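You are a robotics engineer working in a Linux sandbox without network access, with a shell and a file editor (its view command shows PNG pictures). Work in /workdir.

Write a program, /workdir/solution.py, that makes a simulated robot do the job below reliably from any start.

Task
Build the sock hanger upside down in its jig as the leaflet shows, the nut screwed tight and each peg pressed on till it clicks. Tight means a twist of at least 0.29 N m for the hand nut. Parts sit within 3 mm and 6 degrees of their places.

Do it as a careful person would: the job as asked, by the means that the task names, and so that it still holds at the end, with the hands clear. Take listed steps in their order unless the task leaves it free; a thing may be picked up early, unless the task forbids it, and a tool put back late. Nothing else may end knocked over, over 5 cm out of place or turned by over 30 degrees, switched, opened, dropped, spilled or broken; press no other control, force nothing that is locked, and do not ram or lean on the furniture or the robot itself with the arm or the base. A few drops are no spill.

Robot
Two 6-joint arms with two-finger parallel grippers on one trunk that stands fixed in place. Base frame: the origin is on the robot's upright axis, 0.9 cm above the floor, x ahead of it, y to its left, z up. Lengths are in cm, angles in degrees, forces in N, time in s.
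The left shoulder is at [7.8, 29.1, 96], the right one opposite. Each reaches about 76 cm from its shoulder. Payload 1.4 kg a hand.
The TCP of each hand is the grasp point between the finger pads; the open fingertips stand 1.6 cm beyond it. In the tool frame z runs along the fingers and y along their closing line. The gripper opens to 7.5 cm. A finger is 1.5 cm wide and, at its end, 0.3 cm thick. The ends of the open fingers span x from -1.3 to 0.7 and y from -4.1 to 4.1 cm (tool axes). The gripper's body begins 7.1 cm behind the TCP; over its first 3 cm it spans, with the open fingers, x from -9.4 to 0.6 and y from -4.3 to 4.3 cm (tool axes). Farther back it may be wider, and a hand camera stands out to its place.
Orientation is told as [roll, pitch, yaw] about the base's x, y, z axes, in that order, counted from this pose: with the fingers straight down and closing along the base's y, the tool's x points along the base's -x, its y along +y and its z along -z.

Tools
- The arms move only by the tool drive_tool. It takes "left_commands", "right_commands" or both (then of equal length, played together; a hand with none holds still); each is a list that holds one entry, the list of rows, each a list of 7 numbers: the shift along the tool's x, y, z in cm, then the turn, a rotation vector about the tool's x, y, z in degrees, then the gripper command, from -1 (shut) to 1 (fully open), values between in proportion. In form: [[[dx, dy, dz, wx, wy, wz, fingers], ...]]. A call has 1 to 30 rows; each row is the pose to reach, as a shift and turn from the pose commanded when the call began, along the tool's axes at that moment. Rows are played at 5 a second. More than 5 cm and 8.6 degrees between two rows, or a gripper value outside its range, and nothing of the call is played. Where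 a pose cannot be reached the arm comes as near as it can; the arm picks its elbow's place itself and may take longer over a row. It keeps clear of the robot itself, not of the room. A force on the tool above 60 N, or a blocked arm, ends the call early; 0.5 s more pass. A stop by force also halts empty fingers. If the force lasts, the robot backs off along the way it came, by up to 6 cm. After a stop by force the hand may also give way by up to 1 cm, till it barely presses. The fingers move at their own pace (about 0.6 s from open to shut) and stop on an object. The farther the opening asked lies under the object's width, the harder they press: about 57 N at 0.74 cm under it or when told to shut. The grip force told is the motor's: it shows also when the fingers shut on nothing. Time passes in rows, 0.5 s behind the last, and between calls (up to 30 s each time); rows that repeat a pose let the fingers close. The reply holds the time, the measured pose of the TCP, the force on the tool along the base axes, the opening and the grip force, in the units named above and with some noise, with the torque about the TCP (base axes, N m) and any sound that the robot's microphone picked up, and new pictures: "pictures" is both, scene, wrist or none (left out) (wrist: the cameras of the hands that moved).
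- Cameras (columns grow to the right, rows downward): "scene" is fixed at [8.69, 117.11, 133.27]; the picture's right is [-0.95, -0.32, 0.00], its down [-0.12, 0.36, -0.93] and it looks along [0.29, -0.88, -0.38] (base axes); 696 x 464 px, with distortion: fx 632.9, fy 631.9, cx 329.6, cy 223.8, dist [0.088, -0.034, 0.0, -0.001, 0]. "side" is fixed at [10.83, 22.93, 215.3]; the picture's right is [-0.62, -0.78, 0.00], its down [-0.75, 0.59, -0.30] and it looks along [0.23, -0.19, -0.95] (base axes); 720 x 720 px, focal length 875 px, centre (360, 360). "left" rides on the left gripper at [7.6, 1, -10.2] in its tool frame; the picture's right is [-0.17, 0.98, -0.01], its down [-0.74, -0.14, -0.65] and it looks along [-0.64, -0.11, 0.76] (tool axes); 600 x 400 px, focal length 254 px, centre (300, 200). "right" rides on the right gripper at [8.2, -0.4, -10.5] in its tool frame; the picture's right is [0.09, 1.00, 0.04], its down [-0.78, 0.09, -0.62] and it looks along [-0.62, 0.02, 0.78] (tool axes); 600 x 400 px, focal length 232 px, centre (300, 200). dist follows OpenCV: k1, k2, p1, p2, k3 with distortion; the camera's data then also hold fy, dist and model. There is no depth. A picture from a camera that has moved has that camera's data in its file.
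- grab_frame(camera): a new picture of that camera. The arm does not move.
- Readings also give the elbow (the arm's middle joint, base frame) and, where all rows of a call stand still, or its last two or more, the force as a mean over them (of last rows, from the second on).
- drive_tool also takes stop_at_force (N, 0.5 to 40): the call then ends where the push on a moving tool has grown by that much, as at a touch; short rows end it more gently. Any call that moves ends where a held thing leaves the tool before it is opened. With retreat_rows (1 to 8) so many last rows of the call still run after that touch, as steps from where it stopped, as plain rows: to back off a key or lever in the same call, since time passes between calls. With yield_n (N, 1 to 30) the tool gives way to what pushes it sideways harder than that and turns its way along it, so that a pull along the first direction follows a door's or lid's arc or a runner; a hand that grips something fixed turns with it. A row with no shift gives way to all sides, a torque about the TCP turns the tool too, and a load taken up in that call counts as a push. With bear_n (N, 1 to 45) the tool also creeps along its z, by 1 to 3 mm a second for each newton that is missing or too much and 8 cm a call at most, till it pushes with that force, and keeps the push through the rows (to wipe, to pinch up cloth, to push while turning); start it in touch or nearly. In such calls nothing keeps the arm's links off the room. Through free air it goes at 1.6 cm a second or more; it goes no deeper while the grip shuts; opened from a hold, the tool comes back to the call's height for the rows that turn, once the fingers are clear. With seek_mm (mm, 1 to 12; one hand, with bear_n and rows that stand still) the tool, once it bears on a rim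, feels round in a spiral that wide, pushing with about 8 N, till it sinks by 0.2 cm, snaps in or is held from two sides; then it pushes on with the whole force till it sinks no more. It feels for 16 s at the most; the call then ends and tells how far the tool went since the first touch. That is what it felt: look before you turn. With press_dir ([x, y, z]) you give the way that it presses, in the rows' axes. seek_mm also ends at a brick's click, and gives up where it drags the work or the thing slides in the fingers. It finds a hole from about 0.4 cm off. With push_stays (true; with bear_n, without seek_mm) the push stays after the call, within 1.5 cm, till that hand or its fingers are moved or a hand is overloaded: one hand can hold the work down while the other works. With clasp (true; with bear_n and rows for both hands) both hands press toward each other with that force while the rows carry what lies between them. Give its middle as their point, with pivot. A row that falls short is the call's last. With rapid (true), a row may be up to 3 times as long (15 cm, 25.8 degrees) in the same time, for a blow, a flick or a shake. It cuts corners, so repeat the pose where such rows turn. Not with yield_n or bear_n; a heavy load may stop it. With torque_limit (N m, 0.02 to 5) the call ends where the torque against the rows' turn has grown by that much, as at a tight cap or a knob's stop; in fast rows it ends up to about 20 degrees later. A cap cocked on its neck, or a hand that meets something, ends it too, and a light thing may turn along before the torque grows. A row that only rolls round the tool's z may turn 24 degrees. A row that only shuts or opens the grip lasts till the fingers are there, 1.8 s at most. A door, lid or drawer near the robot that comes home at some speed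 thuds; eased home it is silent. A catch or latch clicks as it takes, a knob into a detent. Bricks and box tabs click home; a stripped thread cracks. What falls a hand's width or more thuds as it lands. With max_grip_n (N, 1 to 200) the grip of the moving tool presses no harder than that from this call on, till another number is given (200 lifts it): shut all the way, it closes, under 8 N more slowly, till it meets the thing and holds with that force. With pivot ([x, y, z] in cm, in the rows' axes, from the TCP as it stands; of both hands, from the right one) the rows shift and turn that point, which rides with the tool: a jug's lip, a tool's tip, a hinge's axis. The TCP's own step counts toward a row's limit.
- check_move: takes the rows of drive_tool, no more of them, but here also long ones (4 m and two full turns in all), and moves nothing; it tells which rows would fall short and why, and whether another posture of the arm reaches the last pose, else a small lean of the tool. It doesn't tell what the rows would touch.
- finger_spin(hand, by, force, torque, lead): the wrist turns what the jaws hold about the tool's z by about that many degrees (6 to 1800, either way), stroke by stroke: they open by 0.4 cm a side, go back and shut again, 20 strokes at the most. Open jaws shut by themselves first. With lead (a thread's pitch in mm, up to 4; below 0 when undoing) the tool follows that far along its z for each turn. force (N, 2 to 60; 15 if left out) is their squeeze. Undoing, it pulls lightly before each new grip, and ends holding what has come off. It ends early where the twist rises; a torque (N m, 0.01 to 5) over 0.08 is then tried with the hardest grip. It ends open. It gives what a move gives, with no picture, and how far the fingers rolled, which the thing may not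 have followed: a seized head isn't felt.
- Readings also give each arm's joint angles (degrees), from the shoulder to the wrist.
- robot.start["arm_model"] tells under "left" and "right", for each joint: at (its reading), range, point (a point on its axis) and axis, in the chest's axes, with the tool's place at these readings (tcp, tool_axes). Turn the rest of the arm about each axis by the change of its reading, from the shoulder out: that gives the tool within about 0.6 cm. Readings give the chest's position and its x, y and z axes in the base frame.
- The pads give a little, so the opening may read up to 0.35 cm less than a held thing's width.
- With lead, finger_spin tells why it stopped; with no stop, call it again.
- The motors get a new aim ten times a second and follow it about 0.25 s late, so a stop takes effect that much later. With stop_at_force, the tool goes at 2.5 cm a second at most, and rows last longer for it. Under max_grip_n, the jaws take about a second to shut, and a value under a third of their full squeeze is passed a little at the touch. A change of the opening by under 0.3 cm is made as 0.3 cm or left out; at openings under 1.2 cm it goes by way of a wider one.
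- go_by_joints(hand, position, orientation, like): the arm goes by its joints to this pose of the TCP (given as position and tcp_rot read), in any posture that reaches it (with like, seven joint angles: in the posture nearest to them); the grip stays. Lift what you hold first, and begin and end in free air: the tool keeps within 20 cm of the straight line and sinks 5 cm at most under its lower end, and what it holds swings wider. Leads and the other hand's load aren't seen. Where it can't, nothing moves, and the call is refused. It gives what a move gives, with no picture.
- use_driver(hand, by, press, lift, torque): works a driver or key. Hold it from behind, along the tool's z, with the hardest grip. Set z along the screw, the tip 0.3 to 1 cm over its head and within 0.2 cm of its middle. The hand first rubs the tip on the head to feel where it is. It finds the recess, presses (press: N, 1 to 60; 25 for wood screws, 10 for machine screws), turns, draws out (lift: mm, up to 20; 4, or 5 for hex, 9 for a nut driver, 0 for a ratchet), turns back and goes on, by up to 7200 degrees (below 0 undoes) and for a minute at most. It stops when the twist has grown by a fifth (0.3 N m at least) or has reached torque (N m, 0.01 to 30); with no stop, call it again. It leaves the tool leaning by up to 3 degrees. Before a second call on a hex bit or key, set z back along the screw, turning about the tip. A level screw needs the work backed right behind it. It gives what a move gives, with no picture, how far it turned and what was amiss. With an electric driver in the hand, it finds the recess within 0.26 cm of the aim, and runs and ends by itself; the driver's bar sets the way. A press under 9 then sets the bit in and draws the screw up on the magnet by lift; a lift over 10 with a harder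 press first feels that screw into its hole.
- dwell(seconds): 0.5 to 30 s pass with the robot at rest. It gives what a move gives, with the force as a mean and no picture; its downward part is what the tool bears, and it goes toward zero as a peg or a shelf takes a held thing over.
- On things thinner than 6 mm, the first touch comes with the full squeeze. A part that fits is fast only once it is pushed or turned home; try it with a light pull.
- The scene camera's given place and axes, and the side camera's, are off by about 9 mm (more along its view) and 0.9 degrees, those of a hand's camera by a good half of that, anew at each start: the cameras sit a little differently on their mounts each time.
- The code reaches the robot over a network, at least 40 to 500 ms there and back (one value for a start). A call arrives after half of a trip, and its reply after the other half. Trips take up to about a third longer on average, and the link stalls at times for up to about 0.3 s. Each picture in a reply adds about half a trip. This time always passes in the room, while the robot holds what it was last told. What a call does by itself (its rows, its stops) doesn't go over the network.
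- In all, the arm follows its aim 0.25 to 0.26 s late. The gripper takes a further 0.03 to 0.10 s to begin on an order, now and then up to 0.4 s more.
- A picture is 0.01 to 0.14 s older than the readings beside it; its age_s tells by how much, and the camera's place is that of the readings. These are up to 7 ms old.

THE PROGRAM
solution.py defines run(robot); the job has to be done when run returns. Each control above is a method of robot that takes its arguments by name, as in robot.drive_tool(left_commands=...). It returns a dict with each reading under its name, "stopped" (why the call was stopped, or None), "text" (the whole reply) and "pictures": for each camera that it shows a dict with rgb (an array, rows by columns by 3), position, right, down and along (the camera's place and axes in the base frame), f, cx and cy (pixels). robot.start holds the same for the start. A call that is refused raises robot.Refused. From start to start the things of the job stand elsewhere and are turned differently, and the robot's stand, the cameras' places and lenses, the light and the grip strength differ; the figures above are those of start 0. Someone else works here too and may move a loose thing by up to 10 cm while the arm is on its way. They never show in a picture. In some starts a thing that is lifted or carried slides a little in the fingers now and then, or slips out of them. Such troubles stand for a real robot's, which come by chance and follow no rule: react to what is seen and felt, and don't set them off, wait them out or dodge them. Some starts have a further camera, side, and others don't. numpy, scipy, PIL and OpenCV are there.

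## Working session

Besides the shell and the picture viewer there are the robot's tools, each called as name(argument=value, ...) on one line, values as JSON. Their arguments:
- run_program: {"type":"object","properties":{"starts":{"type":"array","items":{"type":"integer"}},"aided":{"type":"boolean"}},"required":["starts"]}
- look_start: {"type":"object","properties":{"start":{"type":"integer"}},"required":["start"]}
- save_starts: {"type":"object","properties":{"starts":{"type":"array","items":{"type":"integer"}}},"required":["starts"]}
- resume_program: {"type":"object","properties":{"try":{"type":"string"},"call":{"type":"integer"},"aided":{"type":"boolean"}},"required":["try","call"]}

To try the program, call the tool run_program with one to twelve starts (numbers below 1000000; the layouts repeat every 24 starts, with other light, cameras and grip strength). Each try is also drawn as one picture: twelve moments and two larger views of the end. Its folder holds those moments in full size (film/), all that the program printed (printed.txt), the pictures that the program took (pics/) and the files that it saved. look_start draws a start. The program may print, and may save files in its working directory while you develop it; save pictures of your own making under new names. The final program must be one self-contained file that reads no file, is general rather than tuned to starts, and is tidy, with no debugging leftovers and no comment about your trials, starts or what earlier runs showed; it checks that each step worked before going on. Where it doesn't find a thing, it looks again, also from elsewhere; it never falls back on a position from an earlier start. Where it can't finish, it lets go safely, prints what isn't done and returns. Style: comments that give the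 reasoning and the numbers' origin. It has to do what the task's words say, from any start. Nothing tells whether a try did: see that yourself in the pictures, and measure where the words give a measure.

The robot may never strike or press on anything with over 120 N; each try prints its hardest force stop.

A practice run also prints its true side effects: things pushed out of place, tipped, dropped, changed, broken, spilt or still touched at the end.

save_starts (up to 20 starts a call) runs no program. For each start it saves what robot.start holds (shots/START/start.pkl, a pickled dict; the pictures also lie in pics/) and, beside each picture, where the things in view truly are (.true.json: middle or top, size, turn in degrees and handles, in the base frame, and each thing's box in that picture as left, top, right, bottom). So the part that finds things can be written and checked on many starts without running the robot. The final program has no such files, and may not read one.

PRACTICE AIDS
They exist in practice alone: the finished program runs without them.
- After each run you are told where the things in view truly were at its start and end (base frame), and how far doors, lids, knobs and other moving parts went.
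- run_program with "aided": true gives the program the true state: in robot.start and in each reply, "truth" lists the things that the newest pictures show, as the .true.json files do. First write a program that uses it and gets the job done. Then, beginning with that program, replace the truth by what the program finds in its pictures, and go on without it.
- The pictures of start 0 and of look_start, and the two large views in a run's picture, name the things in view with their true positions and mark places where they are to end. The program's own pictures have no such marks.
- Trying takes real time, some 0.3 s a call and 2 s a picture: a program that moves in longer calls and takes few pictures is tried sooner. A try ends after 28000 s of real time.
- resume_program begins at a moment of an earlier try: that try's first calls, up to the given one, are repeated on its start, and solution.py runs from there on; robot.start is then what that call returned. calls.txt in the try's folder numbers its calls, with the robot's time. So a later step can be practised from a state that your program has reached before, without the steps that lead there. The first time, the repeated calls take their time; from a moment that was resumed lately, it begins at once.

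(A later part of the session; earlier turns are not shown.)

```bash
cd /workdir && wc -l src/* && cat src/70_job.py
```

```text
   144 src/10_geom.py
   105 src/20_shape.py
    61 src/25_kit.py
   270 src/30_vision.py
   180 src/35_estimator.py
   301 src/40_hand.py
   143 src/50_cell.py
   359 src/55_find.py
   286 src/60_plan.py
   259 src/65_handling.py
    99 src/68_fasten.py
   191 src/70_job.py
   100 src/90_dbg.py
  2498 total

# ---------------------------------------------------------------------------
# The job, in the leaflet's order: the arms on the hub's pins, the disc, the
# nut, yellow pegs on the inner studs, blue ones on the outer, red on the nut
# ---------------------------------------------------------------------------

class Job(Fastener):
    def __init__(self, robot):
        super().__init__(robot)
        self.planner, self.seats, self.troubles = Planner(self), {}, (Setback, robot.Refused)

    def seats_for(self, material, built):
        """The leaflet's places for the parts of a colour, on what has been built so far."""
        if material == "teal":
            places = [(self.hub, pose(axes=turn(Z * 90 * k)) @ pose(X * (PIN_RADIUS - ARM_HOLE))) for k in range(4)]
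        elif material == "orange":
            places = [(self.hub, pose(Z * ARM_HEIGHT))]
        elif material == "dark":
            places = [(built["orange"][0].part, pose(Z * DISC_HEIGHT))]
        elif material == "red":
            places = [(built["dark"][0].part, pose(Z * NUT_HEIGHT))]
        else:
            places = [(arm.part, pose((ARM_STUDS[material], 0, ARM_HEIGHT))) for arm in built["teal"]]
        return [Seat(*place) for place in places]

    def confirm(self, hand, seat):
        """Check that a part shows on its seat, from other sides too if need be. If not, it is loose again, or lost."""
        part, picture = seat.part, hand.picture()
        for attempt in range(4):
            if attempt:
                hand, picture = self.inspect(self.middle(part))
            for thing in (self.jig, seat.base):
                self.track(hand, picture, thing)
            there, free = (self.fit(hand, picture, part, doubt(slack, 8 * slack)) for slack in (0, 0.4))
            shift = norm(apply(free.pose, self.hole(part)) - apply(there.start, self.hole(part)))
            moved = free.support > 0.7 and free.merit > there.merit + 0.12
            askew = moved and shift > (0.7 if part.kind == "peg" else 0.4)
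            dbg("  CONFIRM", "%.2f/%.2f %.2f/%.2f shift %.2f" % (there.support, free.support, there.merit, free.merit, shift), truth_of(part, self.scale))  #DBG
            if askew and attempt:
                break
            if moved and not askew:
                part.frame = free.pose
                self.estimator.put(part, doubt(0.2, 3), seat.base)
            if not askew and self.track(hand, picture, part) or part.kind == "peg" and seat.fast:
                return
        seat.part, seat.fast, part.mounted = None, False, False
        if askew:
            part.frame = free.pose
            self.estimator.put(part, doubt(0.2, 3), seat.base)
        else:
            self.lose(part)
        raise Setback(f"the {part.kind} did not stay on its seat")

    def mount(self, leg):
        hand, part, seat = leg.hand, leg.part, leg.seat
        level = self.thread(leg)
        if part.kind == "peg":
            seat.fast = self.click(hand, part)
            if not seat.fast:
                hand.relax()
                miss = self.sight(leg)
                dbg("  pressed", miss, "level %.2f" % level, truth_of(part, self.scale))  #DBG
                if norm(miss[:2]) > 0.5 or not 0.12 < level - miss[2] < 0.8:
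                    raise Setback("the peg is not on its stud")
        elif part.kind != "nut":
            self.lower(leg)
            seat.fast = True
        self.let_go(hand, seat)
        self.confirm(hand, seat)

    def carry(self, leg):
        self.planner.mistrust[leg.hand, leg.grasp] += 2  # it stays only if the leg fails
        self.pick(leg)
        if leg.seat:
            self.mount(leg)
            self.planner.mistrust.clear()
        else:
            self.lay_down(leg.hand, leg.end)
            self.planner.mistrust[leg.hand, leg.grasp] -= 2

    def make_ready(self):
        """Fetch a part that is out of reach, or that the finished hanger would keep the fingers from; tells whether none is left."""
        built, ghosts = {}, []
        for material, (kind, count) in KIT.items():
            self.gather(material, count)
            seats = built[material] = self.seats_for(material, built)
            for seat in seats:
                seat.part = Thing(kind, SHAPES[kind], material, seat.pose(self.scale))
                seat.part.mounted = True
                ghosts.append(seat.part)
            for part in self.loose(material) if kind != "arm" else ():
                later = self.planner.plan(part, seats, True, ghosts)
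                hemmed_in = not later or later.cost > 8 and norm(part.position - self.jig.position) < 22
                now = hemmed_in and self.planner.plan(part, seats, True, direct=False)
                if hemmed_in: dbg("CLEAR?", material, part.position, later and round(later.cost, 1), now and round(now.cost, 1))  #DBG
                if now and (not later or later.cost > now.cost + 1):
                    self.carry(now)
                    return False
                if not later and not self.planner.plan(part, seats, False) and self.rake(part, seats):
                    return False
        return True

    def advance(self, material, seats):
        """Take a loose part of a colour one step toward one of these seats."""
        self.gather(material, len(seats), 1)
        parts = self.loose(material)
        # Far seats first: the hand has to reach over the near ones.
        for seat in sorted(seats, key=lambda seat: -norm(seat.pose(self.scale)[:2, 3])):
            for relays, limit in ((False, 9), (True, math.inf)):
                legs = [self.planner.plan(part, [seat], relays) for part in parts]
                legs = [leg for leg in legs if leg and leg.cost < limit]
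                if legs:
                    self.carry(min(legs, key=lambda leg: leg.cost))
                    return
        if not any(self.rake(part, seats) for part in parts):
            raise Setback(f"no {material} {KIT[material][0]} is in sight and in reach")

    def fill(self, material):
        """Take the next step with the parts of a colour; tells whether they are all fast on their seats."""
        seats = self.seats.setdefault(material, self.seats_for(material, self.seats))
        for seat in seats:
            if seat.part and not seat.fast:
                if seat.tried:
                    self.confirm(self.inspect(seat.part.position)[0], seat)
                seat.tried = True
                seat.fast = self.tighten(seat) if seat.part.kind == "nut" else self.press_home(seat)
                break
        else:
            if not all(seat.part for seat in seats):
                self.advance(material, [seat for seat in seats if seat.part is None])
        checkpoint(self, material + str(sum(bool(seat.part) + bool(seat.fast) for seat in seats) / 2))  #DBG
        return all(seat.fast for seat in seats)

    def recover(self):
        """Lift the hands out of trouble, and lay down what they still hold."""
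        for hand in self.hands:
            if not hand.parked:
                hand.relax()
                if not hand.held and hand.opening < hand.gap + 0.1:
                    hand.grip(hand.gap + SPARE)
                hand.move(nudged(hand.model.pose, Z * np.clip(self.table + 20 - hand.model.pose[2, 3], 0, 3.5)))
            if hand.held and hand.gap < 0.2:
                self.lose(hand.held)
                hand.held = None
            elif hand.held:
                self.lay_down(hand, self.planner.spot_for(hand))

    def persist(self, step, *arguments):
        """Repeat a step till it tells that it is done; after a setback, get clear first."""
        setback = None
        for _ in range(40):
            try:
                if setback:
                    self.recover()
                setback = None
                if step(*arguments):
                    return
            except self.troubles as trouble:
                setback = trouble
                dbg("SETBACK", setback); DBG["setbacks"] += 1; assert DBG["setbacks"] < DBG["most"]  #DBG
        raise setback or Setback("it makes no headway")

    def build(self):
        for step in (self.survey, self.take_stock, self.make_ready):
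            self.persist(step)
        for material in KIT:
            self.persist(self.fill, material)

    def withdraw(self):
        """Put down what is still held, and park both hands clear of the work."""
        self.recover()
        for hand in self.hands:
            if not hand.parked:
                self.travel(hand, hand.park)
        return True

    def undone(self):
        counts = {material: count - sum(seat.fast for seat in self.seats.get(material, ())) for material, (_, count) in KIT.items()}
        return ", ".join(f"{count} {material} {KIT[material][0]}(s)" for material, count in counts.items() if count)


def run(robot):
    job = Job(robot)
    try:
        job.build()
        print("The sock hanger is built: the nut is tight and every peg is home.")
    except job.troubles as trouble:
        print(f"Stopped, as {trouble}. Not fixed in place: {job.undone()}.")
    with contextlib.suppress(*job.troubles):
        job.persist(job.withdraw)
    flush_pic()  #DBG
```

```bash
cd /workdir && cat src/60_plan.py
```

```text
# ---------------------------------------------------------------------------
# Planning. The arms reach far only with the fingers leaning outward, and a
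# lying peg has to end upright, so one grip often can't take a part to its
# seat. Then the part is laid on a free spot and gripped anew, by either hand.
# ---------------------------------------------------------------------------

PAD = np.array([(x, 0, z) for z in np.arange(-0.5, 1.6, 0.1) for x in np.arange(0.5, -0.7 + 0.845 * (z - 1.58), -0.1)])
PAD_LENGTH = 2.6  # of a finger, level, as far as it comes down beside a part
SPARE = 1.3  # the fingers open this much wider than a part
# A lying peg's level frame (x toward its jaws, z up) in its own, where x is the side that is up.
LYING = pose(axes=np.array([Z, -Y, X]).T)
ALL_ROUND = range(0, 360, 15)
# How the fingers may come down askew on a part: turned about the upright, and leaning sideways.
SKEWS = {kind: list(itertools.product(yaws, leans)) for kind, yaws, leans in (
    ("arm", range(-40, 41, 20), [0]), ("peg", range(-50, 51, 10), (-15, 0, 15)), ("disc", ALL_ROUND, [0]), ("nut", ALL_ROUND, [0]))}


class Grasp:
    """A tool pose in a part's frame, with the pads' patch between two heights centred on x.

    The pads turn the part till their closing line has only those of the part's axes in it that square names.
    """

    def __init__(self, x, low, high, yaw, tilt, width, cost, final=True, square=(1, 1, 0), frame=np.eye(4)):
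        axes = tool_axes(yaw, tilt)
        pad = PAD @ axes.T
        lift = low - pad[:, 2].min() + 0.08
        middle = pad[pad[:, 2] + lift < high].mean(0)
        self.pinch, self.from_pinch = frame @ pose(X * x), pose((-middle[0], -middle[1], lift), axes)
        self.tool = self.pinch @ self.from_pinch
        self.width, self.final, self.square, self.along = width, final, square, yaw % 180 == 0
        self.cost = cost + 0.4 * ((tilt - 10) / 40)**2
        self.label = (x, low, yaw, tilt)  #DBG

    def askew(self, kind, yaw, lean):
        """For fingers that come down askew: the tool's pose, the part's width between them, and the added cost.

        A long part swings round as they shut. Of leaning fingers, the lower one is to stand on the floor.
        """
        span, cost = self.width, 0.0
        if kind in ("arm", "peg") and (yaw or lean):
            span = (span + PAD_LENGTH * math.sin(abs(yaw) * RAD)) / math.cos(yaw * RAD)
            cost = (abs(yaw) / 12)**1.6 * (1 + (kind == "arm")) + abs(lean) / 4 if self.along else math.inf
        lift = max((span + SPARE + 0.6) / 2 * math.sin(abs(lean) * RAD) - 0.35, 0)
        return self.pinch @ pose(Z * lift, turn(Z * yaw) @ turn(X * lean)) @ self.from_pinch, span, cost


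def grasps_for(kind):
    tilts = (-32, -24, -12, 0, 12, 24, 34, 44)
    if kind == "arm":
        body = [Grasp(x, 0.22, ARM_HEIGHT, yaw, tilt, 2 * ARM_HALF_WIDTH, cost + 0.3 * (yaw != 0), abs(x) < 3, Y)
                for x, cost in ((-2.4, 0), (0.6, 0.7), (-4.2, 1.5), (3.6, 1.5)) for yaw in (0, 180) for tilt in tilts]
        return body + [Grasp(ARM_STUDS["yellow"], ARM_HEIGHT + 0.15, ARM_HEIGHT + STUD_HEIGHT, yaw, tilt, 2 * STUD_RADIUS, 6, False)
                       for yaw in (-120, -90, -60, 60, 90, 120) for tilt in (20, 32, 44)]
    if kind == "peg":
        across = [Grasp(x, low, 0.6, yaw, tilt, 2 * PEG_RADIUS, cost, low < -0.3 and x > 2.5, frame=LYING)
                  for x, low, cost in ((2.85, -0.47, 0), (3.7, -0.42, 1.0), (0.8, -0.55, 2.0), (2.6, 0.15, 6.0))
                  for yaw in (0, 180) for tilt in tilts + (-38, 48)]
        return across + [Grasp(PEG_LENGTH / 2, -0.32, 0.4, yaw + off, tilt, PEG_LENGTH, 3 + abs(off) / 5, False, (1, 1, 1), LYING)
                         for yaw in (90, -90) for off in (0, -15, 15) for tilt in (-20, 0, 20, 34, 44)]
    width, high = (2 * DISC_RADIUS, DISC_HEIGHT) if kind == "disc" else (2 * NUT_RADIUS, 1.3)
    return [Grasp(0, 0.2 if kind == "disc" else 0.3, high, 0, tilt, width, 0) for tilt in tilts]


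GRASPS = {kind: grasps_for(kind) for kind in PARTS}


@functools.lru_cache
def approaches(kind):
    """The tool poses, widths and costs of Grasp.askew, as tables by skew and grasp."""
    table = [[grasp.askew(kind, *skew) for grasp in GRASPS[kind]] for skew in SKEWS[kind]]
    return [np.array([[entry[k] for entry in row] for row in table]) for k in range(3)]


def bearing(part):
    """The frame that a loose part's grasps refer to: its own, but a peg's roll is left out."""
    if part.kind != "peg":
        return part.pose
    along = part.pose[:3, 2]
    level = unit(np.cross(along, Z))
    return pose(part.position, np.array([np.cross(level, along), level, along]).T)


# One carry: a hand grips a part and takes it to the tool pose end, on a seat, or on the table if seat is None.
Leg = collections.namedtuple("Leg", "cost hand part grasp skew end seat")


class Seat:
    """A part's place on the thing that carries it."""

    def __init__(self, base, frame):
        self.base, self.frame, self.part = base, frame, None
        self.fast = self.tried = False  # whether the part is home for good, and whether that has been tried

    def pose(self, scale):
        return self.base.pose @ pose(self.frame[:3, 3] * scale, self.frame[:3, :3])


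class Planner:
    REGRIP = 4.0  # the cost of laying a part down on the way

    def __init__(self, place):
        self.place = place
        self.mistrust = collections.Counter()  # added costs of what has failed lately

    def free_table(self, things):
        """A map, in centimetres with the robot in its middle, of the room to these things and the known ground's rim."""
        free = np.zeros((240, 240), np.uint8)
        cv2.fillConvexPoly(free, cv2.convexHull(np.int32(self.place.ground + 120.5)), 1)
        free = cv2.dilate(free, np.ones((3, 3), np.uint8))
        for thing in things:
            for corners in thing.shape.corners:
                cv2.fillConvexPoly(free, cv2.convexHull(np.int32(apply(thing.pose, corners * self.place.scale)[:, :2] + 120.5)), 0)
        return cv2.distanceTransform(free, cv2.DIST_L2, 5).T

    def spots(self, part):
        """Poses on the bare table, with their costs."""
        place = self.place
        free = self.free_table(thing for thing in place.things if thing is not part)
        rest = {"peg": turn(Y * 3) @ LYING[:3, :3].T}.get(part.kind, np.eye(3))
        grid = np.array(list(itertools.product(range(20, 70, 4), range(-68, 69, 4))))
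        frames, costs = [], []
        for yaw in range(0, 360, 30):
            axes = turn(Z * yaw) @ rest
            points = CLOUDS[part.kind] * place.scale @ axes.T
            origins = grid - points[:, :2].mean(0)
            cells = np.int32(origins[:, None] + points[:, :2] + 120.5)
            for origin, room in zip(origins, free[cells[..., 0], cells[..., 1]].min(1)):
                if room > 1.9:
                    frames.append(pose((*origin, place.table - points[:, 2].min()), axes))
                    costs.append(4 / min(room, 7))
        return frames, costs

    def cost_of(self, hand, tool, gaps, obstacles, slack=2):
        """The cost of coming down on a pose from above with the first gap between the fingers, and of the others there."""
        worst = 0.0
        for rise, gap in [(0, gap) for gap in gaps] + [(1.5, gaps[0]), (3.5, gaps[0])]:
            links = hand.model.links_for(nudged(tool, Z * rise))
            if joint_room(hand.model.joints_for(links)) < slack:
                return math.inf
            worst = max(worst, self.place.cost_at(hand, links, min(gap, hand.OPEN), obstacles))
            if worst >= CLASH:
                return math.inf
        return worst

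    def spot_for(self, hand):
        """A pose of the tool that lays the held part on the table, however it sits in the fingers."""
        part = hand.held
        frames, costs = self.spots(part)
        grip = inverse(part.frame)
        if part.kind == "peg":  # any side of it may be up
            grip = pose(axes=turn(-Z * heading(-grip[:3, 2]))) @ grip
        tools = np.reshape(frames, (-1, 4, 4)) @ grip
        room = joint_room(hand.model.links_for(tools))
        order = np.argsort(costs + 6 / np.clip(room, 0.01, 25) + norm(tools[:, :3, 3] - part.position) / 40)[:40]
        totals = [self.cost_of(hand, tools[k], [hand.gap + SPARE], self.place.obstacles(hand)) + rank / 20 for rank, k in enumerate(order)]
        return tools[order[np.argmin(totals)]]

    def roofed(self, part, ghosts):
        """Whether a part would catch on the hanger if it were lifted straight up."""
        place = self.place
        above = place.cloud(part) * (1, 1, 0) + Z * place.hub.position[2]
        return any(thing.shape.distances(apply(inverse(thing.pose), above) / place.scale, 1).min() < 0.3
                   for thing in (*place.things, *ghosts) if thing.mounted)

    def plan(self, part, seats, relays, ghosts=(), direct=True):
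        """The first leg of the cheapest way to one of the seats, or None.

        Costs start as reach alone; the costly check for room is made only for what lies on the best way so far.
        """
        place, kind = self.place, part.kind
        grasps, skews = GRASPS[kind], SKEWS[kind]
        grips = list(itertools.product(place.hands, grasps))
        lying = nudged(bearing(part), Z * max(place.table - place.cloud(part)[:, 2].min(), 0))  # whatever the estimate's error
        goals = [(seat, seat.pose(place.scale) @ pose(axes=turn(Z * yaw))) for seat in seats for yaw in ((0,) if kind == "arm" else ALL_ROUND)]
        spots, spot_costs = self.spots(part) if relays else ([], [])
        # One row for each skew at the start, then for each goal, then for each spot; one column for each grip.
        starts, spans, tolls = approaches(kind)
        ends = np.array([frame for _, frame in goals] + spots)[:, None] @ np.array([grasp.tool for grasp in grasps])
        tools = np.concatenate([lying @ starts, ends])
        is_start, is_goal, is_spot = np.split(np.arange(len(tools)), (len(skews), len(skews) + len(goals)))
        links = np.concatenate([hand.model.links_for(tools) for hand in place.hands], 1)
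        room = joint_room(links)
        costs = np.where(room < 2, np.inf, 6 / np.clip(room, 2, 25) + 1.5 * ramp(np.abs(links[..., 4]), 45, 80))
        costs += [(grasp.cost + self.mistrust[hand, grasp]) / 2 for hand, grasp in grips]
        costs[is_start] += np.tile(tolls, 2) + 10 * self.roofed(part, ghosts)
        costs[is_goal] += [0 if grasp.final else np.inf for _, grasp in grips]
        costs[is_spot] += np.reshape(spot_costs, (-1, 1))
        unchecked, haste = np.ones(costs.shape, bool), 0.5
        for _ in range(2500):
            # The longer the search, the more it favours what it has checked already.
            way = self.cheapest(costs + unchecked * haste, is_start, is_goal, is_spot, direct)
            if way is None:
                return None
            fresh = [step for step in way if unchecked[step]]
            if not fresh:
                (start, grip), (end, _) = way[:2]
                hand, grasp = grips[grip]
                total = sum(costs[step] for step in way) + self.REGRIP * (len(way) / 2 - 1)
                seat = goals[end - len(skews)][0] if len(way) == 2 else None
                return Leg(total, hand, part, grasp, skews[start], tools[end, grip % len(grasps)], seat)
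            for row, grip in fresh:
                hand, grasp = grips[grip]
                span = spans[row, grip % len(grasps)] if row in is_start else grasp.width
                obstacles = place.obstacles(hand, part) + ([] if row in is_goal else list(ghosts))
                gaps = span * place.scale + SPARE, grasp.width * place.scale
                costs[row, grip] += self.cost_of(hand, tools[row, grip % len(grasps)], gaps, obstacles)
                unchecked[row, grip] = False
                if costs[row, grip] == math.inf:
                    break
            else:
                haste += 0.05
        return None

    def cheapest(self, costs, starts, goals, spots, direct):
        """The cheapest chain of (row, grip) pairs from a start to a goal, with up to three regrips."""
        grips = np.arange(costs.shape[1])
        first, last = starts[costs[starts].argmin(0)], goals[costs[goals].argmin(0)]
        to_go, stages, best, way = costs[last, grips], [], math.inf, None
        for regrips in range(4 if len(spots) else 1):
            if regrips:
                onward = costs[spots] + to_go
                via = costs[spots] + onward.min(1)[:, None] + self.REGRIP
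                to_go = via.min(0)
                stages.insert(0, (via.argmin(0), onward.argmin(1)))
            totals = costs[first, grips] + to_go
            if totals.min() < best and (regrips or direct):
                best, grip = totals.min(), totals.argmin()
                way = [(first[grip], grip)]
                for spot_of, grip_of in stages:
                    spot = spot_of[grip]
                    way += [(spots[spot], grip), (spots[spot], grip_of[spot])]
                    grip = grip_of[spot]
                way.append((last[grip], grip))
        return way

    def shifts_for(self, part, seats):
        """The ways along which a part could be slid, each with the cost of going on from where it ends."""
        place, lying, cloud = self.place, part.frame, self.place.cloud(part)
        ground, floor = self.free_table(()), cloud[:, 2].min() - place.table
        for yaw in range(0, 360, 30):
            way = turn(Z * yaw)[:, 0]
            length = next((length for length in range(1, 8) if ground[tuple(np.int32(cloud.mean(0) + way * length + 120.5)[:2])] < 2
                           or place.heights(cloud + way * length, ("jig", "board", "leaflet", *PARTS), part).max() > floor + 0.5), 8) - 1
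            if length > 2:
                part.frame = nudged(lying, way * length)
                leg, reach = self.plan(part, seats, True), min(norm(part.position - mount) for mount in MOUNT.values())
                part.frame = lying
                endwise = np.ptp(cloud @ way) / (2 * part.shape.radius)  # pushed so, a long part slips aside
                yield (leg.cost if leg else 45) / 3 + reach / 2 + 4 * endwise, yaw, way * length

    def stroke_for(self, part, seats):
        """A stroke of the shut fingertips that rakes a part in: a hand, the tool's pose at its start, and the shift.

        They needn't close level, so the tool may roll its camera aside and lean farther out. They come down
        behind the part if they reach that far, or else on its back.
        """
        place, options = self.place, []
        cloud, middle = place.cloud(part), place.middle(part)
        for (onward, yaw, shift), hand, beyond in itertools.product(self.shifts_for(part, seats), place.hands, (4.2, 2.4, 0.5, -1.0)):
            way = unit(shift)
            spot = middle - way * beyond
            on_back = place.heights(spot[None], PARTS)[0] > 0
            if beyond < 0 and not on_back:
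                continue
            floor = max(place.heights(spot[None], ("jig", "board", *PARTS))[0] + place.table, middle[2] - 0.3)
            for swivel, tilt, roll in itertools.product(range(-45, 46, 15), (0, 20, 35, 44, 50, 56, 62), range(-100, 101, 25)):
                axes = tool_axes(heading(spot - MOUNT[hand.side]) + swivel, tilt) @ turn(Z * roll)
                tool = pose((*spot[:2], floor) - min(SHUT_TIP @ axes.T, key=lambda corner: corner[2]), axes)
                room = joint_room(hand.model.links_for(np.array([tool, nudged(tool, shift)]))).min()
                if room > 0:
                    cost = onward + self.mistrust[part, yaw] + 5 * on_back + abs(beyond - 0.5) / 2 + tilt / 40 + 8 / np.clip(room, 2, 25)
                    options.append((cost, hand, tool, shift + way * 1.5 * (not on_back), yaw))
        best = math.inf, None
        for cost, hand, tool, shift, yaw in sorted(options, key=lambda option: option[0]):
            for share in (0, 1, 0.5):
                if cost < best[0]:
                    cost += self.cost_of(hand, nudged(tool, shift * share + Z * 0.1), [0], place.obstacles(hand, part), 0) / 2
            if cost < best[0]:
                best = cost, hand, tool, shift, yaw
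        if best[1] is None:
            return None
        self.mistrust[part, best[4]] += 1.5
        dbg("RAKE", part.material, middle, "cost %.1f" % best[0], best[1].side, "tip", apply(best[2], Z * 1.58) - middle, "shift", best[3], best[1].model.links_for(best[2]).round())  #DBG
        return best[1:4]
```

```bash
cd /workdir && cat src/50_cell.py src/55_find.py
```

```text
# ---------------------------------------------------------------------------
# The workplace: what stands where, keeping that up to date, and moving in it
# ---------------------------------------------------------------------------

PARTS = ("arm", "disc", "nut", "peg")
CLASH = 100.0  # costs from here on mean too little room


def crowding(room):
    """The cost of passing a thing with this share of the wanted room."""
    return CLASH * (1.4 - room) if room < 0.4 else max(0.0, 1 / room**2 - 0.25)


class Workplace:
    def __init__(self, robot):
        self.estimator = Estimator()
        self.things = self.estimator.things
        self.hands = [Hand(robot, side, self.estimator) for side in ("left", "right")]
        self.shelf = Thing("shelf", SHELF, "dark", pose(), scales=False)
        self.jig = self.hub = None

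    @property
    def scale(self):
        return self.estimator.scale

    @property
    def table(self):
        return self.jig.position[2]

    def middle(self, thing):
        return apply(thing.pose, thing.shape.middle * self.scale)

    def cloud(self, part):
        return apply(part.pose, CLOUDS[part.kind] * self.scale)

    def other(self, hand):
        return self.hands[hand is self.hands[0]]

    def screens(self):
        """All that can hide a thing from a camera."""
        return self.things + [self.shelf] + [piece for hand in self.hands for piece in (hand.fingers, hand.palm)]

    def fit(self, hand, picture, thing, slack=np.zeros((6, 6)), guess=()):
        fit = self.estimator.fit(hand.model, picture, thing, self.screens(), slack, guess)
        log_fit(hand, picture, fit)  #DBG
        return fit

    def track(self, hand, picture, thing, scatter=3, support=0.6):
        """Fit a known thing and believe the fit if it is sound; tells whether it was."""
        fit = self.fit(hand, picture, thing)
        sound = fit.support > support and fit.outline > (50 if fit.shown > 0.2 else 140) and fit.surprise < 6
        if sound:
            self.estimator.believe(hand.model, fit, scatter)
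        return sound

    def look(self, hand, things):
        picture = hand.picture()
        return [self.track(hand, picture, thing) for thing in things]

    def calibrate(self, hand):
        """Find a camera's place on its bracket from the fingers, seen wide open and nearly shut."""
        picture = hand.picture()
        fits = [self.fit(hand, picture, hand.fingers, guess=picture.pose[:3, 2] * depth) for depth in np.arange(-1.5, 1.6, 0.5)]
        best = max(fits, key=lambda fit: fit.support)
        if best.support > 0.6:  # weak evidence first: it only brings the guess near enough for the filter to be linear
            self.estimator.believe(hand.model, best, 30)
        self.track(hand, picture, hand.fingers)
        hand.grip(2.0, picture=True)
        self.look(hand, [hand.fingers])

    def cost_at(self, hand, links, gap, obstacles, load=None, margin=0.0):
        """How tight a posture is among the obstacles; load is a part and its pose in the tool."""
        tool, points, room = hand.points(links, gap)
        if load is not None:
            cloud = apply(tool @ load[1], CLOUDS[load[0].kind] * self.scale)
            points, room = np.vstack([points, cloud]), np.append(room, np.full(len(cloud), 0.4))
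        cost = crowding(((points[:, 2] - self.table - margin) / room).min())
        for thing in obstacles:
            size = self.scale if thing.scales else 1.0
            extra = margin + {"leaflet": 1.5, "shelf": 2.3, "berth": 10.0}.get(thing.kind, 0.0)  # these are known less well
            local = apply(inverse(thing.pose), points) / size
            near = norm(local - thing.shape.middle) < thing.shape.radius + 2 * room + extra
            if near.any():
                gaps = thing.shape.distances(local[near], 4 + extra) * size - extra
                loose = thing.kind in PARTS and not thing.mounted
                # A loose part may be brushed, though not trodden on.
                cost += min(crowding((gaps / room[near]).min()), 7 - 40 * min(gaps.min(), 0) if loose else math.inf)
        return cost

    def obstacles(self, hand, but=None):
        return [thing for thing in self.things if thing.holder is None and thing is not but] + [
            self.shelf, self.other(hand).berth]

    def route(self, hand, goal, gap):
        """A path of joint angles from where the hand is to the goal: as low as is clear of everything."""
        obstacles, start = self.obstacles(hand), hand.model.links
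        load = hand.held and (hand.held, hand.held.frame)
        inside = JOINT_MIN + 3, JOINT_MAX - 3

        def cost(links, margin=0.0):
            return self.cost_at(hand, links, gap, obstacles, load, margin)

        def climb(links, height, drift):
            """Joint angles along a straight line up to a height above the table."""
            tool = chain(hand.side, links)[0]
            shift = turn(Z * links[0]) @ (*drift, max(0, self.table + height - tool[2, 3]))
            shares = np.linspace(0, 1, math.ceil(norm(shift) / 3.5) + 1)[1:]
            return [links] + [np.clip(solve_joints(hand.side, nudged(tool, shift * share)), *inside) for share in shares]

        ends = max(cost(start), cost(goal))
        least, path = 1.3 * CLASH, None
        for drift, height in itertools.product(((0, 0), (-5, 0), (5, 0), (0, 5), (0, -5)), (0, 9, 13, 16, 19, 23, 27)):
            up, down = climb(start, height, drift), climb(goal, height, drift)[::-1]
            count = int((np.abs(down[0] - up[-1]) / (2, 2, 3, 4, 5, 8)).max()) + 2
            # At speed the hand strays from its path by up to 2 cm.
            checks = itertools.chain((cost(links, 2.0 if count > 4 else 0.7) for links in np.linspace(up[-1], down[0], count)),
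                                     (cost(links) - ends for way in (up, down[::-1]) for a, b in zip(way, way[1:])
                                      for links in np.linspace(a, b, 4)[1:]))
            worst = 0.0
            for value in checks:
                worst = max(worst, value)
                if worst >= least:
                    break
            else:
                least, path = worst, up[1:] + down
                if worst < 0.01:
                    break
        if path is None:
            raise Setback(f"no clear way for the {hand.side} arm")
        return path

    def travel(self, hand, goal, opening=None, picture=False):
        """Take a hand to these joint angles, after the other one has made room."""
        other = self.other(hand)
        if goal is not hand.park and not other.parked:
            self.travel(other, other.park)
        if goal is not hand.park:
            other.rest()
        hand.resync()
        path = self.route(hand, goal, hand.gap if opening is None else max(opening, hand.gap))
        hand.follow(path or [goal], opening=opening, picture=picture)


# ---------------------------------------------------------------------------
# Finding things. Colours, seen from above, say roughly where a thing may lie;
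# only a fit of its edges makes it count as found.
# ---------------------------------------------------------------------------

KIT = {"teal": ("arm", 4), "orange": ("disc", 1), "dark": ("nut", 1),
       "yellow": ("peg", 4), "blue": ("peg", 4), "red": ("peg", 1)}
# How a part rests on a level top, with its middle over the origin. A peg's jaws hang 3 degrees below its socket.
RESTS = {"arm": pose(), "disc": pose(), "nut": pose(), "peg": pose((-PEG_LENGTH / 2, 0, PEG_RADIUS + 0.07), turn(Y * 93))}


def footprint(points, yaw, cell, rim):
    """A template of the points' hull, seen from above: it adds up to 1 inside, and to -1 on a rim around it."""
    half = int((norm(points[:, :2]).max() + rim) / cell) + 2
    inside = np.zeros((2 * half + 1,) * 2, np.uint8)
    cells = (points @ turn(Z * yaw).T)[:, :2] / cell + half
    cv2.fillConvexPoly(inside, cv2.convexHull(np.int32(cells * 8)), 1, shift=3)
    around = (ndimage.distance_transform_edt(inside == 0) <= rim / cell) & (inside == 0)
    return np.float32(inside / inside.sum() - around / max(around.sum(), 1))


def level_grid(middle, reach, cell):
    steps = np.arange(-reach, reach + cell / 2, cell)
    return np.stack([*np.meshgrid(steps + middle[0], steps + middle[1]), np.zeros((len(steps),) * 2)], -1)


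def seen_from_above(picture, image, points):
    """An image's values at a grid of points in the room; 0 outside the picture."""
    pixels, depth = picture.project(points)
    return cv2.remap(np.float32(image), np.float32(pixels), None, cv2.INTER_LINEAR) * (depth > 2)


def best_places(scores, grid, yaws, count, apart):
    """The highest peaks of a stack of score maps, one for each yaw: score, position and yaw."""
    top = scores.max(0)
    for _ in range(count):
        at = np.unravel_index(top.argmax(), top.shape)
        yield top[at], grid[at], yaws[scores[(slice(None), *at)].argmax()]
        top[norm(grid - grid[at]) < apart] = -np.inf


def leaflet_layers():
    """The leaflet shows as print higher up, and as paper that is paler than the table before and beside it."""
    def strip(z, y0, y1, ahead=0.0):
        x = z * math.tan(LEAFLET_LEAN * RAD) + ahead
        return box(x - 0.7, x + 0.7, y0, y1, z, z)[0]

    layers = [("print", strip(z, -20, 20), 0, 1) for z in (11, 16, 21)]
    for sign in (1, -1):
        layers.append(("white", strip(0, -21, 21, 1.4 * sign), 0, 2 * sign))
        layers += [("white", strip(4, end * (21 - 0.5 * sign), end * (21 - 4 * sign)), 0, 0.6 * sign) for end in (1, -1)]
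    return layers


class Finder(Workplace):
    def __init__(self, robot):
        super().__init__(robot)
        self.ground, self.eyes, self.last_seen = None, [], {}

    def recall(self, hand, picture):
        """Put an arm's model back to where a picture was taken."""
        self.estimator.arm_moved(hand.model, picture.joints)
        picture.pose = hand.model.camera

    def find_fixture(self, views, kind, material, layers, period, table):
        """Search all pictures at once. A layer is (material, points of a level outline, width of its rim, weight)."""
        grid, yaws = level_grid((45, 0), 80, 1.0), np.arange(0, period, 5)
        scores = np.zeros((len(yaws), *grid.shape[:2]))
        clear = [~(picture.hidden | picture.mask(self.things + [self.shelf], self.scale, 3)) for _, picture in views]
        votes = {look: [(2 * likeness(picture.rgb, look) - 1) * free for (_, picture), free in zip(views, clear)]
                 for look in {layer[0] for layer in layers}}
        for look, points, rim, weight in layers:
            level = grid + Z * (table + points[0, 2])
            total, count = (sum(seen_from_above(picture, image, level) for (_, picture), image in zip(views, images))
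                            for images in (votes[look], clear))
            evidence = np.float32(total / (count + 1))
            scores += [weight * cv2.filter2D(evidence, -1, footprint(points, yaw, 1.0, rim)) for yaw in yaws]
        if kind == "leaflet":  # it faces the robot and can't stand in the jig
            scores[np.abs(angle_gap(yaws[:, None, None], np.arctan2(grid[..., 1], grid[..., 0]) / RAD)) > 45] = -np.inf
            scores[:, norm((grid - self.jig.position)[..., :2]) < 18] = -np.inf
        found = []
        for _, position, yaw in best_places(scores, grid, yaws, 3, 5):
            thing = Thing(kind, SHAPES[kind], material, pose(position + Z * table, turn(Z * yaw)), scales=kind != "leaflet")
            slack = doubt((1.3, 1.3, 1.0 if kind == "jig" else 0.02), (0.05, 5 if kind == "leaflet" else 0.05, 3), turn(Z * yaw))
            worth = []
            for hand, picture in views:
                self.recall(hand, picture)
                fit = self.fit(hand, picture, thing, slack)
                worth.append(fit.support**2 * fit.outline)
            found.append((sum(worth), thing, worth))
        _, thing, worth = max(found, key=lambda entry: entry[0])
        dbg("fixture", kind, [(round(f[0]), f[1].position, round(heading(f[1].pose[:3, 0]))) for f in found])  #DBG
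        self.estimator.put(thing, slack, self.jig)
        # Weak evidence first, while the arms' errors are large; the leaflet's print is easily taken for its edge.
        for scatter, index in itertools.product((200, 60 if kind == "leaflet" else 15), np.argsort(worth)[::-1]):
            self.recall(*views[index])
            thing.trust += self.track(*views[index], thing, scatter, 0.45)
        if not thing.trust and kind != "leaflet":  # an unsure leaflet is still worth keeping clear of
            self.estimator.forget(thing)
            return None
        return thing

    def find_fixtures(self, views):
        """Find the jig with its hub, the pin board and the leaflet."""
        plate, top = SHAPES["jig"].corners[0][4:], circle(4, DECK)
        self.jig = self.find_fixture(views, "jig", "wood", [("wood", plate, 4, 1), ("white", top, 0, 0.5)], 90, TABLE_GUESS)
        if self.jig is None:
            raise Setback("the jig is not in sight")
        self.hub = Thing("hub", SHAPES["hub"], "white", self.jig.pose @ pose(Z * DECK * self.scale))
        self.hub.mounted = True
        self.estimator.put(self.hub, doubt((0.08, 0.08, 0.03), (0.1, 0.1, 0.8)), self.jig)
        self.find_fixture(views, "board", "wood", [("wood", SHAPES["board"].corners[0][4:], 3, 1)], 90, self.table)
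        self.find_fixture(views, "leaflet", "white", leaflet_layers(), 360, self.table)

    def heights(self, points, kinds=("jig", "board"), but=None):
        """The height above the table of what lies under each point, up to a part's thickness above the plates."""
        levels = np.arange(0.1, 2.6, 0.2) * self.scale
        probes = (points[:, None] * (1, 1, 0) + np.outer(self.table + levels, Z)).reshape(-1, 3)
        filled = np.zeros(len(probes), bool)
        for thing in self.things:
            if thing is not but and thing.holder is None and thing.kind in kinds:
                filled |= thing.shape.distances(apply(inverse(thing.pose), probes) / self.scale, 0.1) < 0
        return (filled.reshape(len(points), -1) * (levels + 0.1 * self.scale)).max(1)

    def resting(self, kind, position, yaw, but=None):
        """The pose of a part that lies there with its middle lowest, and its doubt, which is larger near a step."""
        frame = pose((*position[:2], self.table), turn(Z * yaw))
        rest = pose(RESTS[kind][:3, 3] * self.scale, RESTS[kind][:3, :3])
        cloud = apply(rest, CLOUDS[kind] * self.scale)
        even = np.ptp(self.heights(apply(frame, cloud * (1.05, 1.2, 1)), ("jig", "board", *PARTS), but)) < 0.1
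        lift, tilt = (0.03, 0.5) if even else (0.2, 3 if kind == "arm" else 7)
        spin = (12, max(tilt, 2), 7) if kind == "peg" else (tilt, tilt, 5)
        along = np.linspace(cloud[:, 0].min(), cloud[:, 0].max(), 21)
        under = np.minimum(self.heights(apply(frame, np.outer(along, X))), PLATE * self.scale)
        slopes = np.linspace(-0.3, 0.3, 31)
        middles = (under - np.outer(slopes, along)).max(1)
        propped = pose(Z * middles.min(), turn(-Y * math.atan(slopes[middles.argmin()]) / RAD))
        return frame @ propped @ rest, doubt((0.35, 0.35, lift), spin, frame[:3, :3])

    def other_ways(self, part):
        """Poses that look much like a part's own: the same way round, and end for end."""
        ends = [part.pose]
        if part.kind in ("arm", "peg"):
            middle = Z * PEG_LENGTH / 2 * self.scale if part.kind == "peg" else 0 * Z
            along = part.pose[:3, 2 if part.kind == "peg" else 0]
            aside = unit(np.cross(Z, along))
            flip = turn(180 * np.cross(along, aside)) @ turn(aside * 6 * (part.kind == "peg"))
            ends.append(nudged(part.pose @ pose(middle), 0, turn_of(flip)) @ pose(-middle))
        return [[end @ pose(axes=turn(Z * roll)) for roll in ((0, 90) if part.kind == "peg" else (0,))] for end in ends]

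    def try_ways(self, hand, picture, part, slack):
        """The best fit for each way round of a part."""
        others = [thing for thing in self.screens() if thing is not part]
        fits = []
        for frames in self.other_ways(part):
            twins = [Thing(part.kind, part.shape, part.material, frame) for frame in frames]
            for twin in twins:
                twin.tints = part.tints
            fits.append(max((self.estimator.fit(hand.model, picture, twin, others, slack) for twin in twins),
                            key=lambda fit: fit.merit))
        return fits

    def review(self, hand, picture, part):
        """Check a loose part against a picture: is it still there, and which way round? Tells whether it was seen."""
        middle = self.middle(part)
        if not picture.contains(middle):
            return False
        sharpness = min(picture.focal[0] / norm(middle - picture.pose[:3, 3]) / 10, 1.5)**2  # 1 at 10 pixels a cm
        fits = self.try_ways(hand, picture, part, doubt((0.2, 0.2, 0.1), 5 if part.kind == "peg" else 2))
        weight = sharpness * min(fit.shown for fit in fits)**2
        support = max(fit.support for fit in fits)
        part.trust = min(part.trust + weight * np.interp(support, (0.35, 0.6, 0.8), (-3, 0, 1)), 2)
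        dbg("      review", part.material, middle, "w %.2f" % weight, [(round(f.support, 2), round(f.merit, 2)) for f in fits], "trust %.1f bias %.2f" % (part.trust, part.bias))  #DBG
        if part.trust < 0:
            self.lose(part)
        if support < 0.6:
            return False
        part.bias = min(part.bias + weight * (fits[0].merit - fits[-1].merit), 0.3)
        best = fits[0] if part.bias >= 0 else fits[-1]
        if not np.allclose(best.start, part.pose) and (part.bias < 0 or weight > 0.4):
            self.enter(part, best.start)
        part.bias = abs(part.bias)
        self.estimator.loosen(part, doubt((0.05, 0.05, 0.01), 0.5))
        if self.track(hand, picture, part):
            return True
        self.enter(part, best.pose)  # it has been pushed a little
        return self.track(hand, picture, part)

    def lose(self, part):
        self.last_seen[part.material] = self.middle(part)
        self.estimator.forget(part)

    def enter(self, part, frame):
        middle = apply(frame, part.shape.middle * self.scale)
        part.frame = frame
        yaw = heading(frame[:3, 2 if part.kind == "peg" else 0])
        self.estimator.put(part, self.resting(part.kind, middle, yaw, part)[1], self.jig)

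    def discover(self, hand, picture, material):
        """Enter the parts of one colour that a picture shows and that aren't known yet."""
        kind = KIT[material][0]
        outline = apply(RESTS[kind], CLOUDS[kind]) * self.scale
        height = self.table + outline[:, 2].mean()
        like = likeness(picture.rgb, material)
        if material in ("yellow", "orange", "red"):  # on and near wood, only what is more vivid than the wood counts
            wood = self.jig.tints.get(hand.side, COLOURS["wood"][::2])
            hue, saturation, _ = hsv(picture.rgb)
            like *= ramp(np.abs(angle_gap(hue, wood[0])) / 50 + saturation - wood[1], 0.1, 0.25)
        blind = picture.hidden | picture.mask([self.shelf] + [t for t in self.things if t.kind == "leaflet"], self.scale, 3)
        known = picture.mask([thing for thing in self.things if thing.kind in PARTS], self.scale, 2)
        count, labels, boxes, centres = cv2.connectedComponentsWithStats(np.uint8((like > 0.5) & ~blind & ~known))
        area = cv2.contourArea(cv2.convexHull(np.float32(outline[:, :2])))
        yaws = np.arange(0, 180, {"arm": 6, "peg": 12}.get(kind, 180))
        for label in range(1, count):
            centre = picture.on_level(centres[label], height)
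            reach = norm(centre - picture.pose[:3, 3])
            share = boxes[label, cv2.CC_STAT_AREA] * (picture.project(centre)[1] / picture.focal[0])**2 / area
            if not 0.2 < share < 8 or reach > 55:
                continue
            grid = level_grid(centre, 2 * SHAPES[kind].radius + 3, 0.25)
            level = grid + Z * (height + min(self.heights(centre[None])[0], PLATE))
            blob = cv2.dilate(np.uint8(labels == label), np.ones((5, 5), np.uint8)) * like
            for _ in range(1 + int(share)):
                plan = seen_from_above(picture, blob * ~known, level)
                scores = np.array([cv2.filter2D(plan, -1, footprint(outline, yaw, 0.25, 0.5)) for yaw in yaws])
                places = [place for place in best_places(scores, grid, yaws, 2, 1.0) if place[0] > 0.2]
                part = next(filter(None, (self.prove(hand, picture, material, *place[1:]) for place in places)), None)
                if part is None:
                    break
                known |= picture.mask([part], self.scale, 2)

    def prove(self, hand, picture, material, position, yaw):
        """Enter a part that is thought to lie there, if its edges bear that out."""
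        kind = KIT[material][0]
        frame, slack = self.resting(kind, position, yaw)
        fit = max(self.try_ways(hand, picture, Thing(kind, SHAPES[kind], material, frame), slack), key=lambda fit: fit.merit)
        middle = apply(fit.pose, SHAPES[kind].middle * self.scale)
        dbg("      prove", material, middle, "sup %.2f shown %.2f out %.0f sur %.1f" % (fit.support, fit.shown, fit.outline, fit.surprise))  #DBG
        taken = any(thing.shape.distances(apply(inverse(thing.pose), middle[None]) / self.scale, 1)[0] < 0.25
                    for thing in self.things if thing.kind in PARTS)
        if fit.support < 0.72 or fit.shown < 0.6 or fit.surprise > 5 or taken:
            return None
        part = fit.thing
        self.estimator.put(part, slack, self.jig)
        self.estimator.believe(hand.model, fit, 3)
        self.review(hand, picture, part)
        return part

    def scan(self, hand, picture):
        """Bring everything that a picture shows up to date; gives the loose parts that were seen again."""
        for thing in self.things:
            if thing.kind in ("jig", "board"):
                self.track(hand, picture, thing)
        seen = [part for part in self.loose() if self.review(hand, picture, part)]
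        for material, (_, count) in KIT.items():
            if sum(t.material == material and (t.mounted or t in seen or t.holder is not None) for t in self.things) < count:
                self.discover(hand, picture, material)
        return seen

    def loose(self, material=None):
        return [thing for thing in self.things if thing.kind in PARTS and not thing.mounted
                and thing.holder is None and material in (None, thing.material)]

    def in_sight(self, eye, points):
        """Which points no fixture and no mounted part hides from an eye."""
        free = np.ones(len(points), bool)
        for thing in self.things + [self.shelf]:
            if thing.mounted or thing.kind not in PARTS:
                into, size = inverse(thing.pose), self.scale if thing.scales else 1.0
                free &= ~thing.shape.hides(apply(into, eye) / size, apply(into, points) / size)
        return free

    def inspect(self, target):
        """Take a close picture of a place, from another side than the last times; gives the hand and the picture."""
        options = []
        around = target + circle(2.2, 0.3, sides=8)
        for hand, swivel, tilt, reach in itertools.product(self.hands, (0, -35, 35, -75, 75), (-12, 0, 15, 30), (20, 25, 32)):
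            axes = tool_axes(heading(target - MOUNT[hand.side]) + swivel, tilt)
            # The place is to show a little above the picture's middle, clear of the fingers.
            tool = pose(target - axes @ apply(hand.model.camera_on_tool, turn(X * 18) @ Z * reach), axes)
            links, eye = hand.model.links_for(tool), apply(tool, hand.model.camera_on_tool[:3, 3])
            if joint_room(links) > 1:
                cost = reach / 8 + abs(swivel) / 80 + abs(tilt) / 40 + 8 * np.mean(~self.in_sight(eye, around))
                cost += sum(3 * ramp(norm(eye - old), 12, 0) for old in self.eyes[-12:]) + 0.4 * hand.parked
                options.append((cost, hand, links, eye))
        for _, hand, links, eye in sorted(options, key=lambda option: option[0]):
            if self.cost_at(hand, links, hand.OPEN, self.obstacles(hand), margin=1.5) < 0.5:
                self.eyes.append(eye)
                self.travel(hand, links, hand.OPEN, picture=True)
                return hand, hand.picture()
        raise Setback("no camera can get near that place")

    def search(self, material, count):
        """Look over the table, beginning where such a part was last seen, till enough of them are known."""
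        points = level_grid((45, 0), 80, 4).reshape(-1, 3) + Z * (self.table + 1.5)
        hull = cv2.convexHull(np.float32(self.ground))
        beyond = np.array([-cv2.pointPolygonTest(hull, (float(x), float(y)), True) for x, y, _ in points])
        order = norm(points - self.last_seen.get(material, self.jig.position)) + 3 * np.maximum(beyond, 0)
        left = (beyond < 18) & (self.heights(points) < 2)
        for _ in range(30):
            if len(self.loose(material)) >= count or not left.any():
                break
            target = points[left][order[left].argmin()]
            left &= norm(points - target) > 5
            with contextlib.suppress(Setback):
                hand, picture = self.inspect(target)
                self.scan(hand, picture)
                eye = picture.pose[:3, 3]
                shown = seen_from_above(picture, ~picture.hidden, points[None])[0] > 0.5
                whole = [self.in_sight(eye, points + shift) for shift in circle(1.5, 0, sides=3)]
                left &= ~(shown & picture.contains(points, 25) & np.all(whole, 0) & (norm(points - eye) < 34))

    def gather(self, material, count, enough=None):
        """Make sure of this many loose parts of a colour, or of enough to go on: where and which way round they lie."""
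        for _ in range(2):
            self.search(material, enough or count)
            for part, _ in itertools.product(self.loose(material), range(2)):
                if part in self.things and (part.trust < 1 or part.bias < {"arm": 0.04, "peg": 0.12}.get(part.kind, 0)):
                    with contextlib.suppress(Setback):
                        self.scan(*self.inspect(self.middle(part)))
            for part in sorted(self.loose(material), key=lambda part: -part.trust)[count:]:
                self.estimator.forget(part)  # more than the kit has

    def survey(self):
        """Calibrate the cameras, sweep them over the table from above the leaflet's height, and find everything."""
        views = []
        for hand in self.hands:
            self.calibrate(hand)
            hand.follow([hand.park], opening=hand.OPEN, picture=True)
            views.append((hand, hand.picture()))
        for hand in self.hands:
            for outward, *others in ((45, 8, -8, 82), (0, 15, -22, 77), (-45, 15, -22, 77), (-55, 0, 3, 84), (-10, 0, 3, 84)):
                hand.follow([np.array([outward * np.sign(hand.park[0]), *others, 0, 0])], picture=True)
                views.append((hand, hand.picture()))
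            hand.follow([hand.park])
        try:
            self.find_fixtures(views)
            for view in views:
                self.recall(*view)
                self.scan(*view)
        finally:
            for hand in self.hands:
                hand.read(hand.reply)
        self.mark_ground()
        return True

    def take_stock(self):
        for material, (_, count) in KIT.items():
            self.gather(material, count)
        self.mark_ground()
        dbg('STOCK', round(self.scale, 3), [(p.material, round(p.trust, 1), round(p.bias, 2)) for p in self.loose()]); checkpoint(self, 'stock')  #DBG
        return True

    def mark_ground(self):
        """The table is known to reach as far as things stand on it."""
        corners = [apply(thing.pose, thing.shape.corners[0] * self.scale) for thing in self.things if thing.trust >= 1]
        self.ground = np.vstack([points[points[:, 2] < self.table + 3, :2] for points in corners])
```

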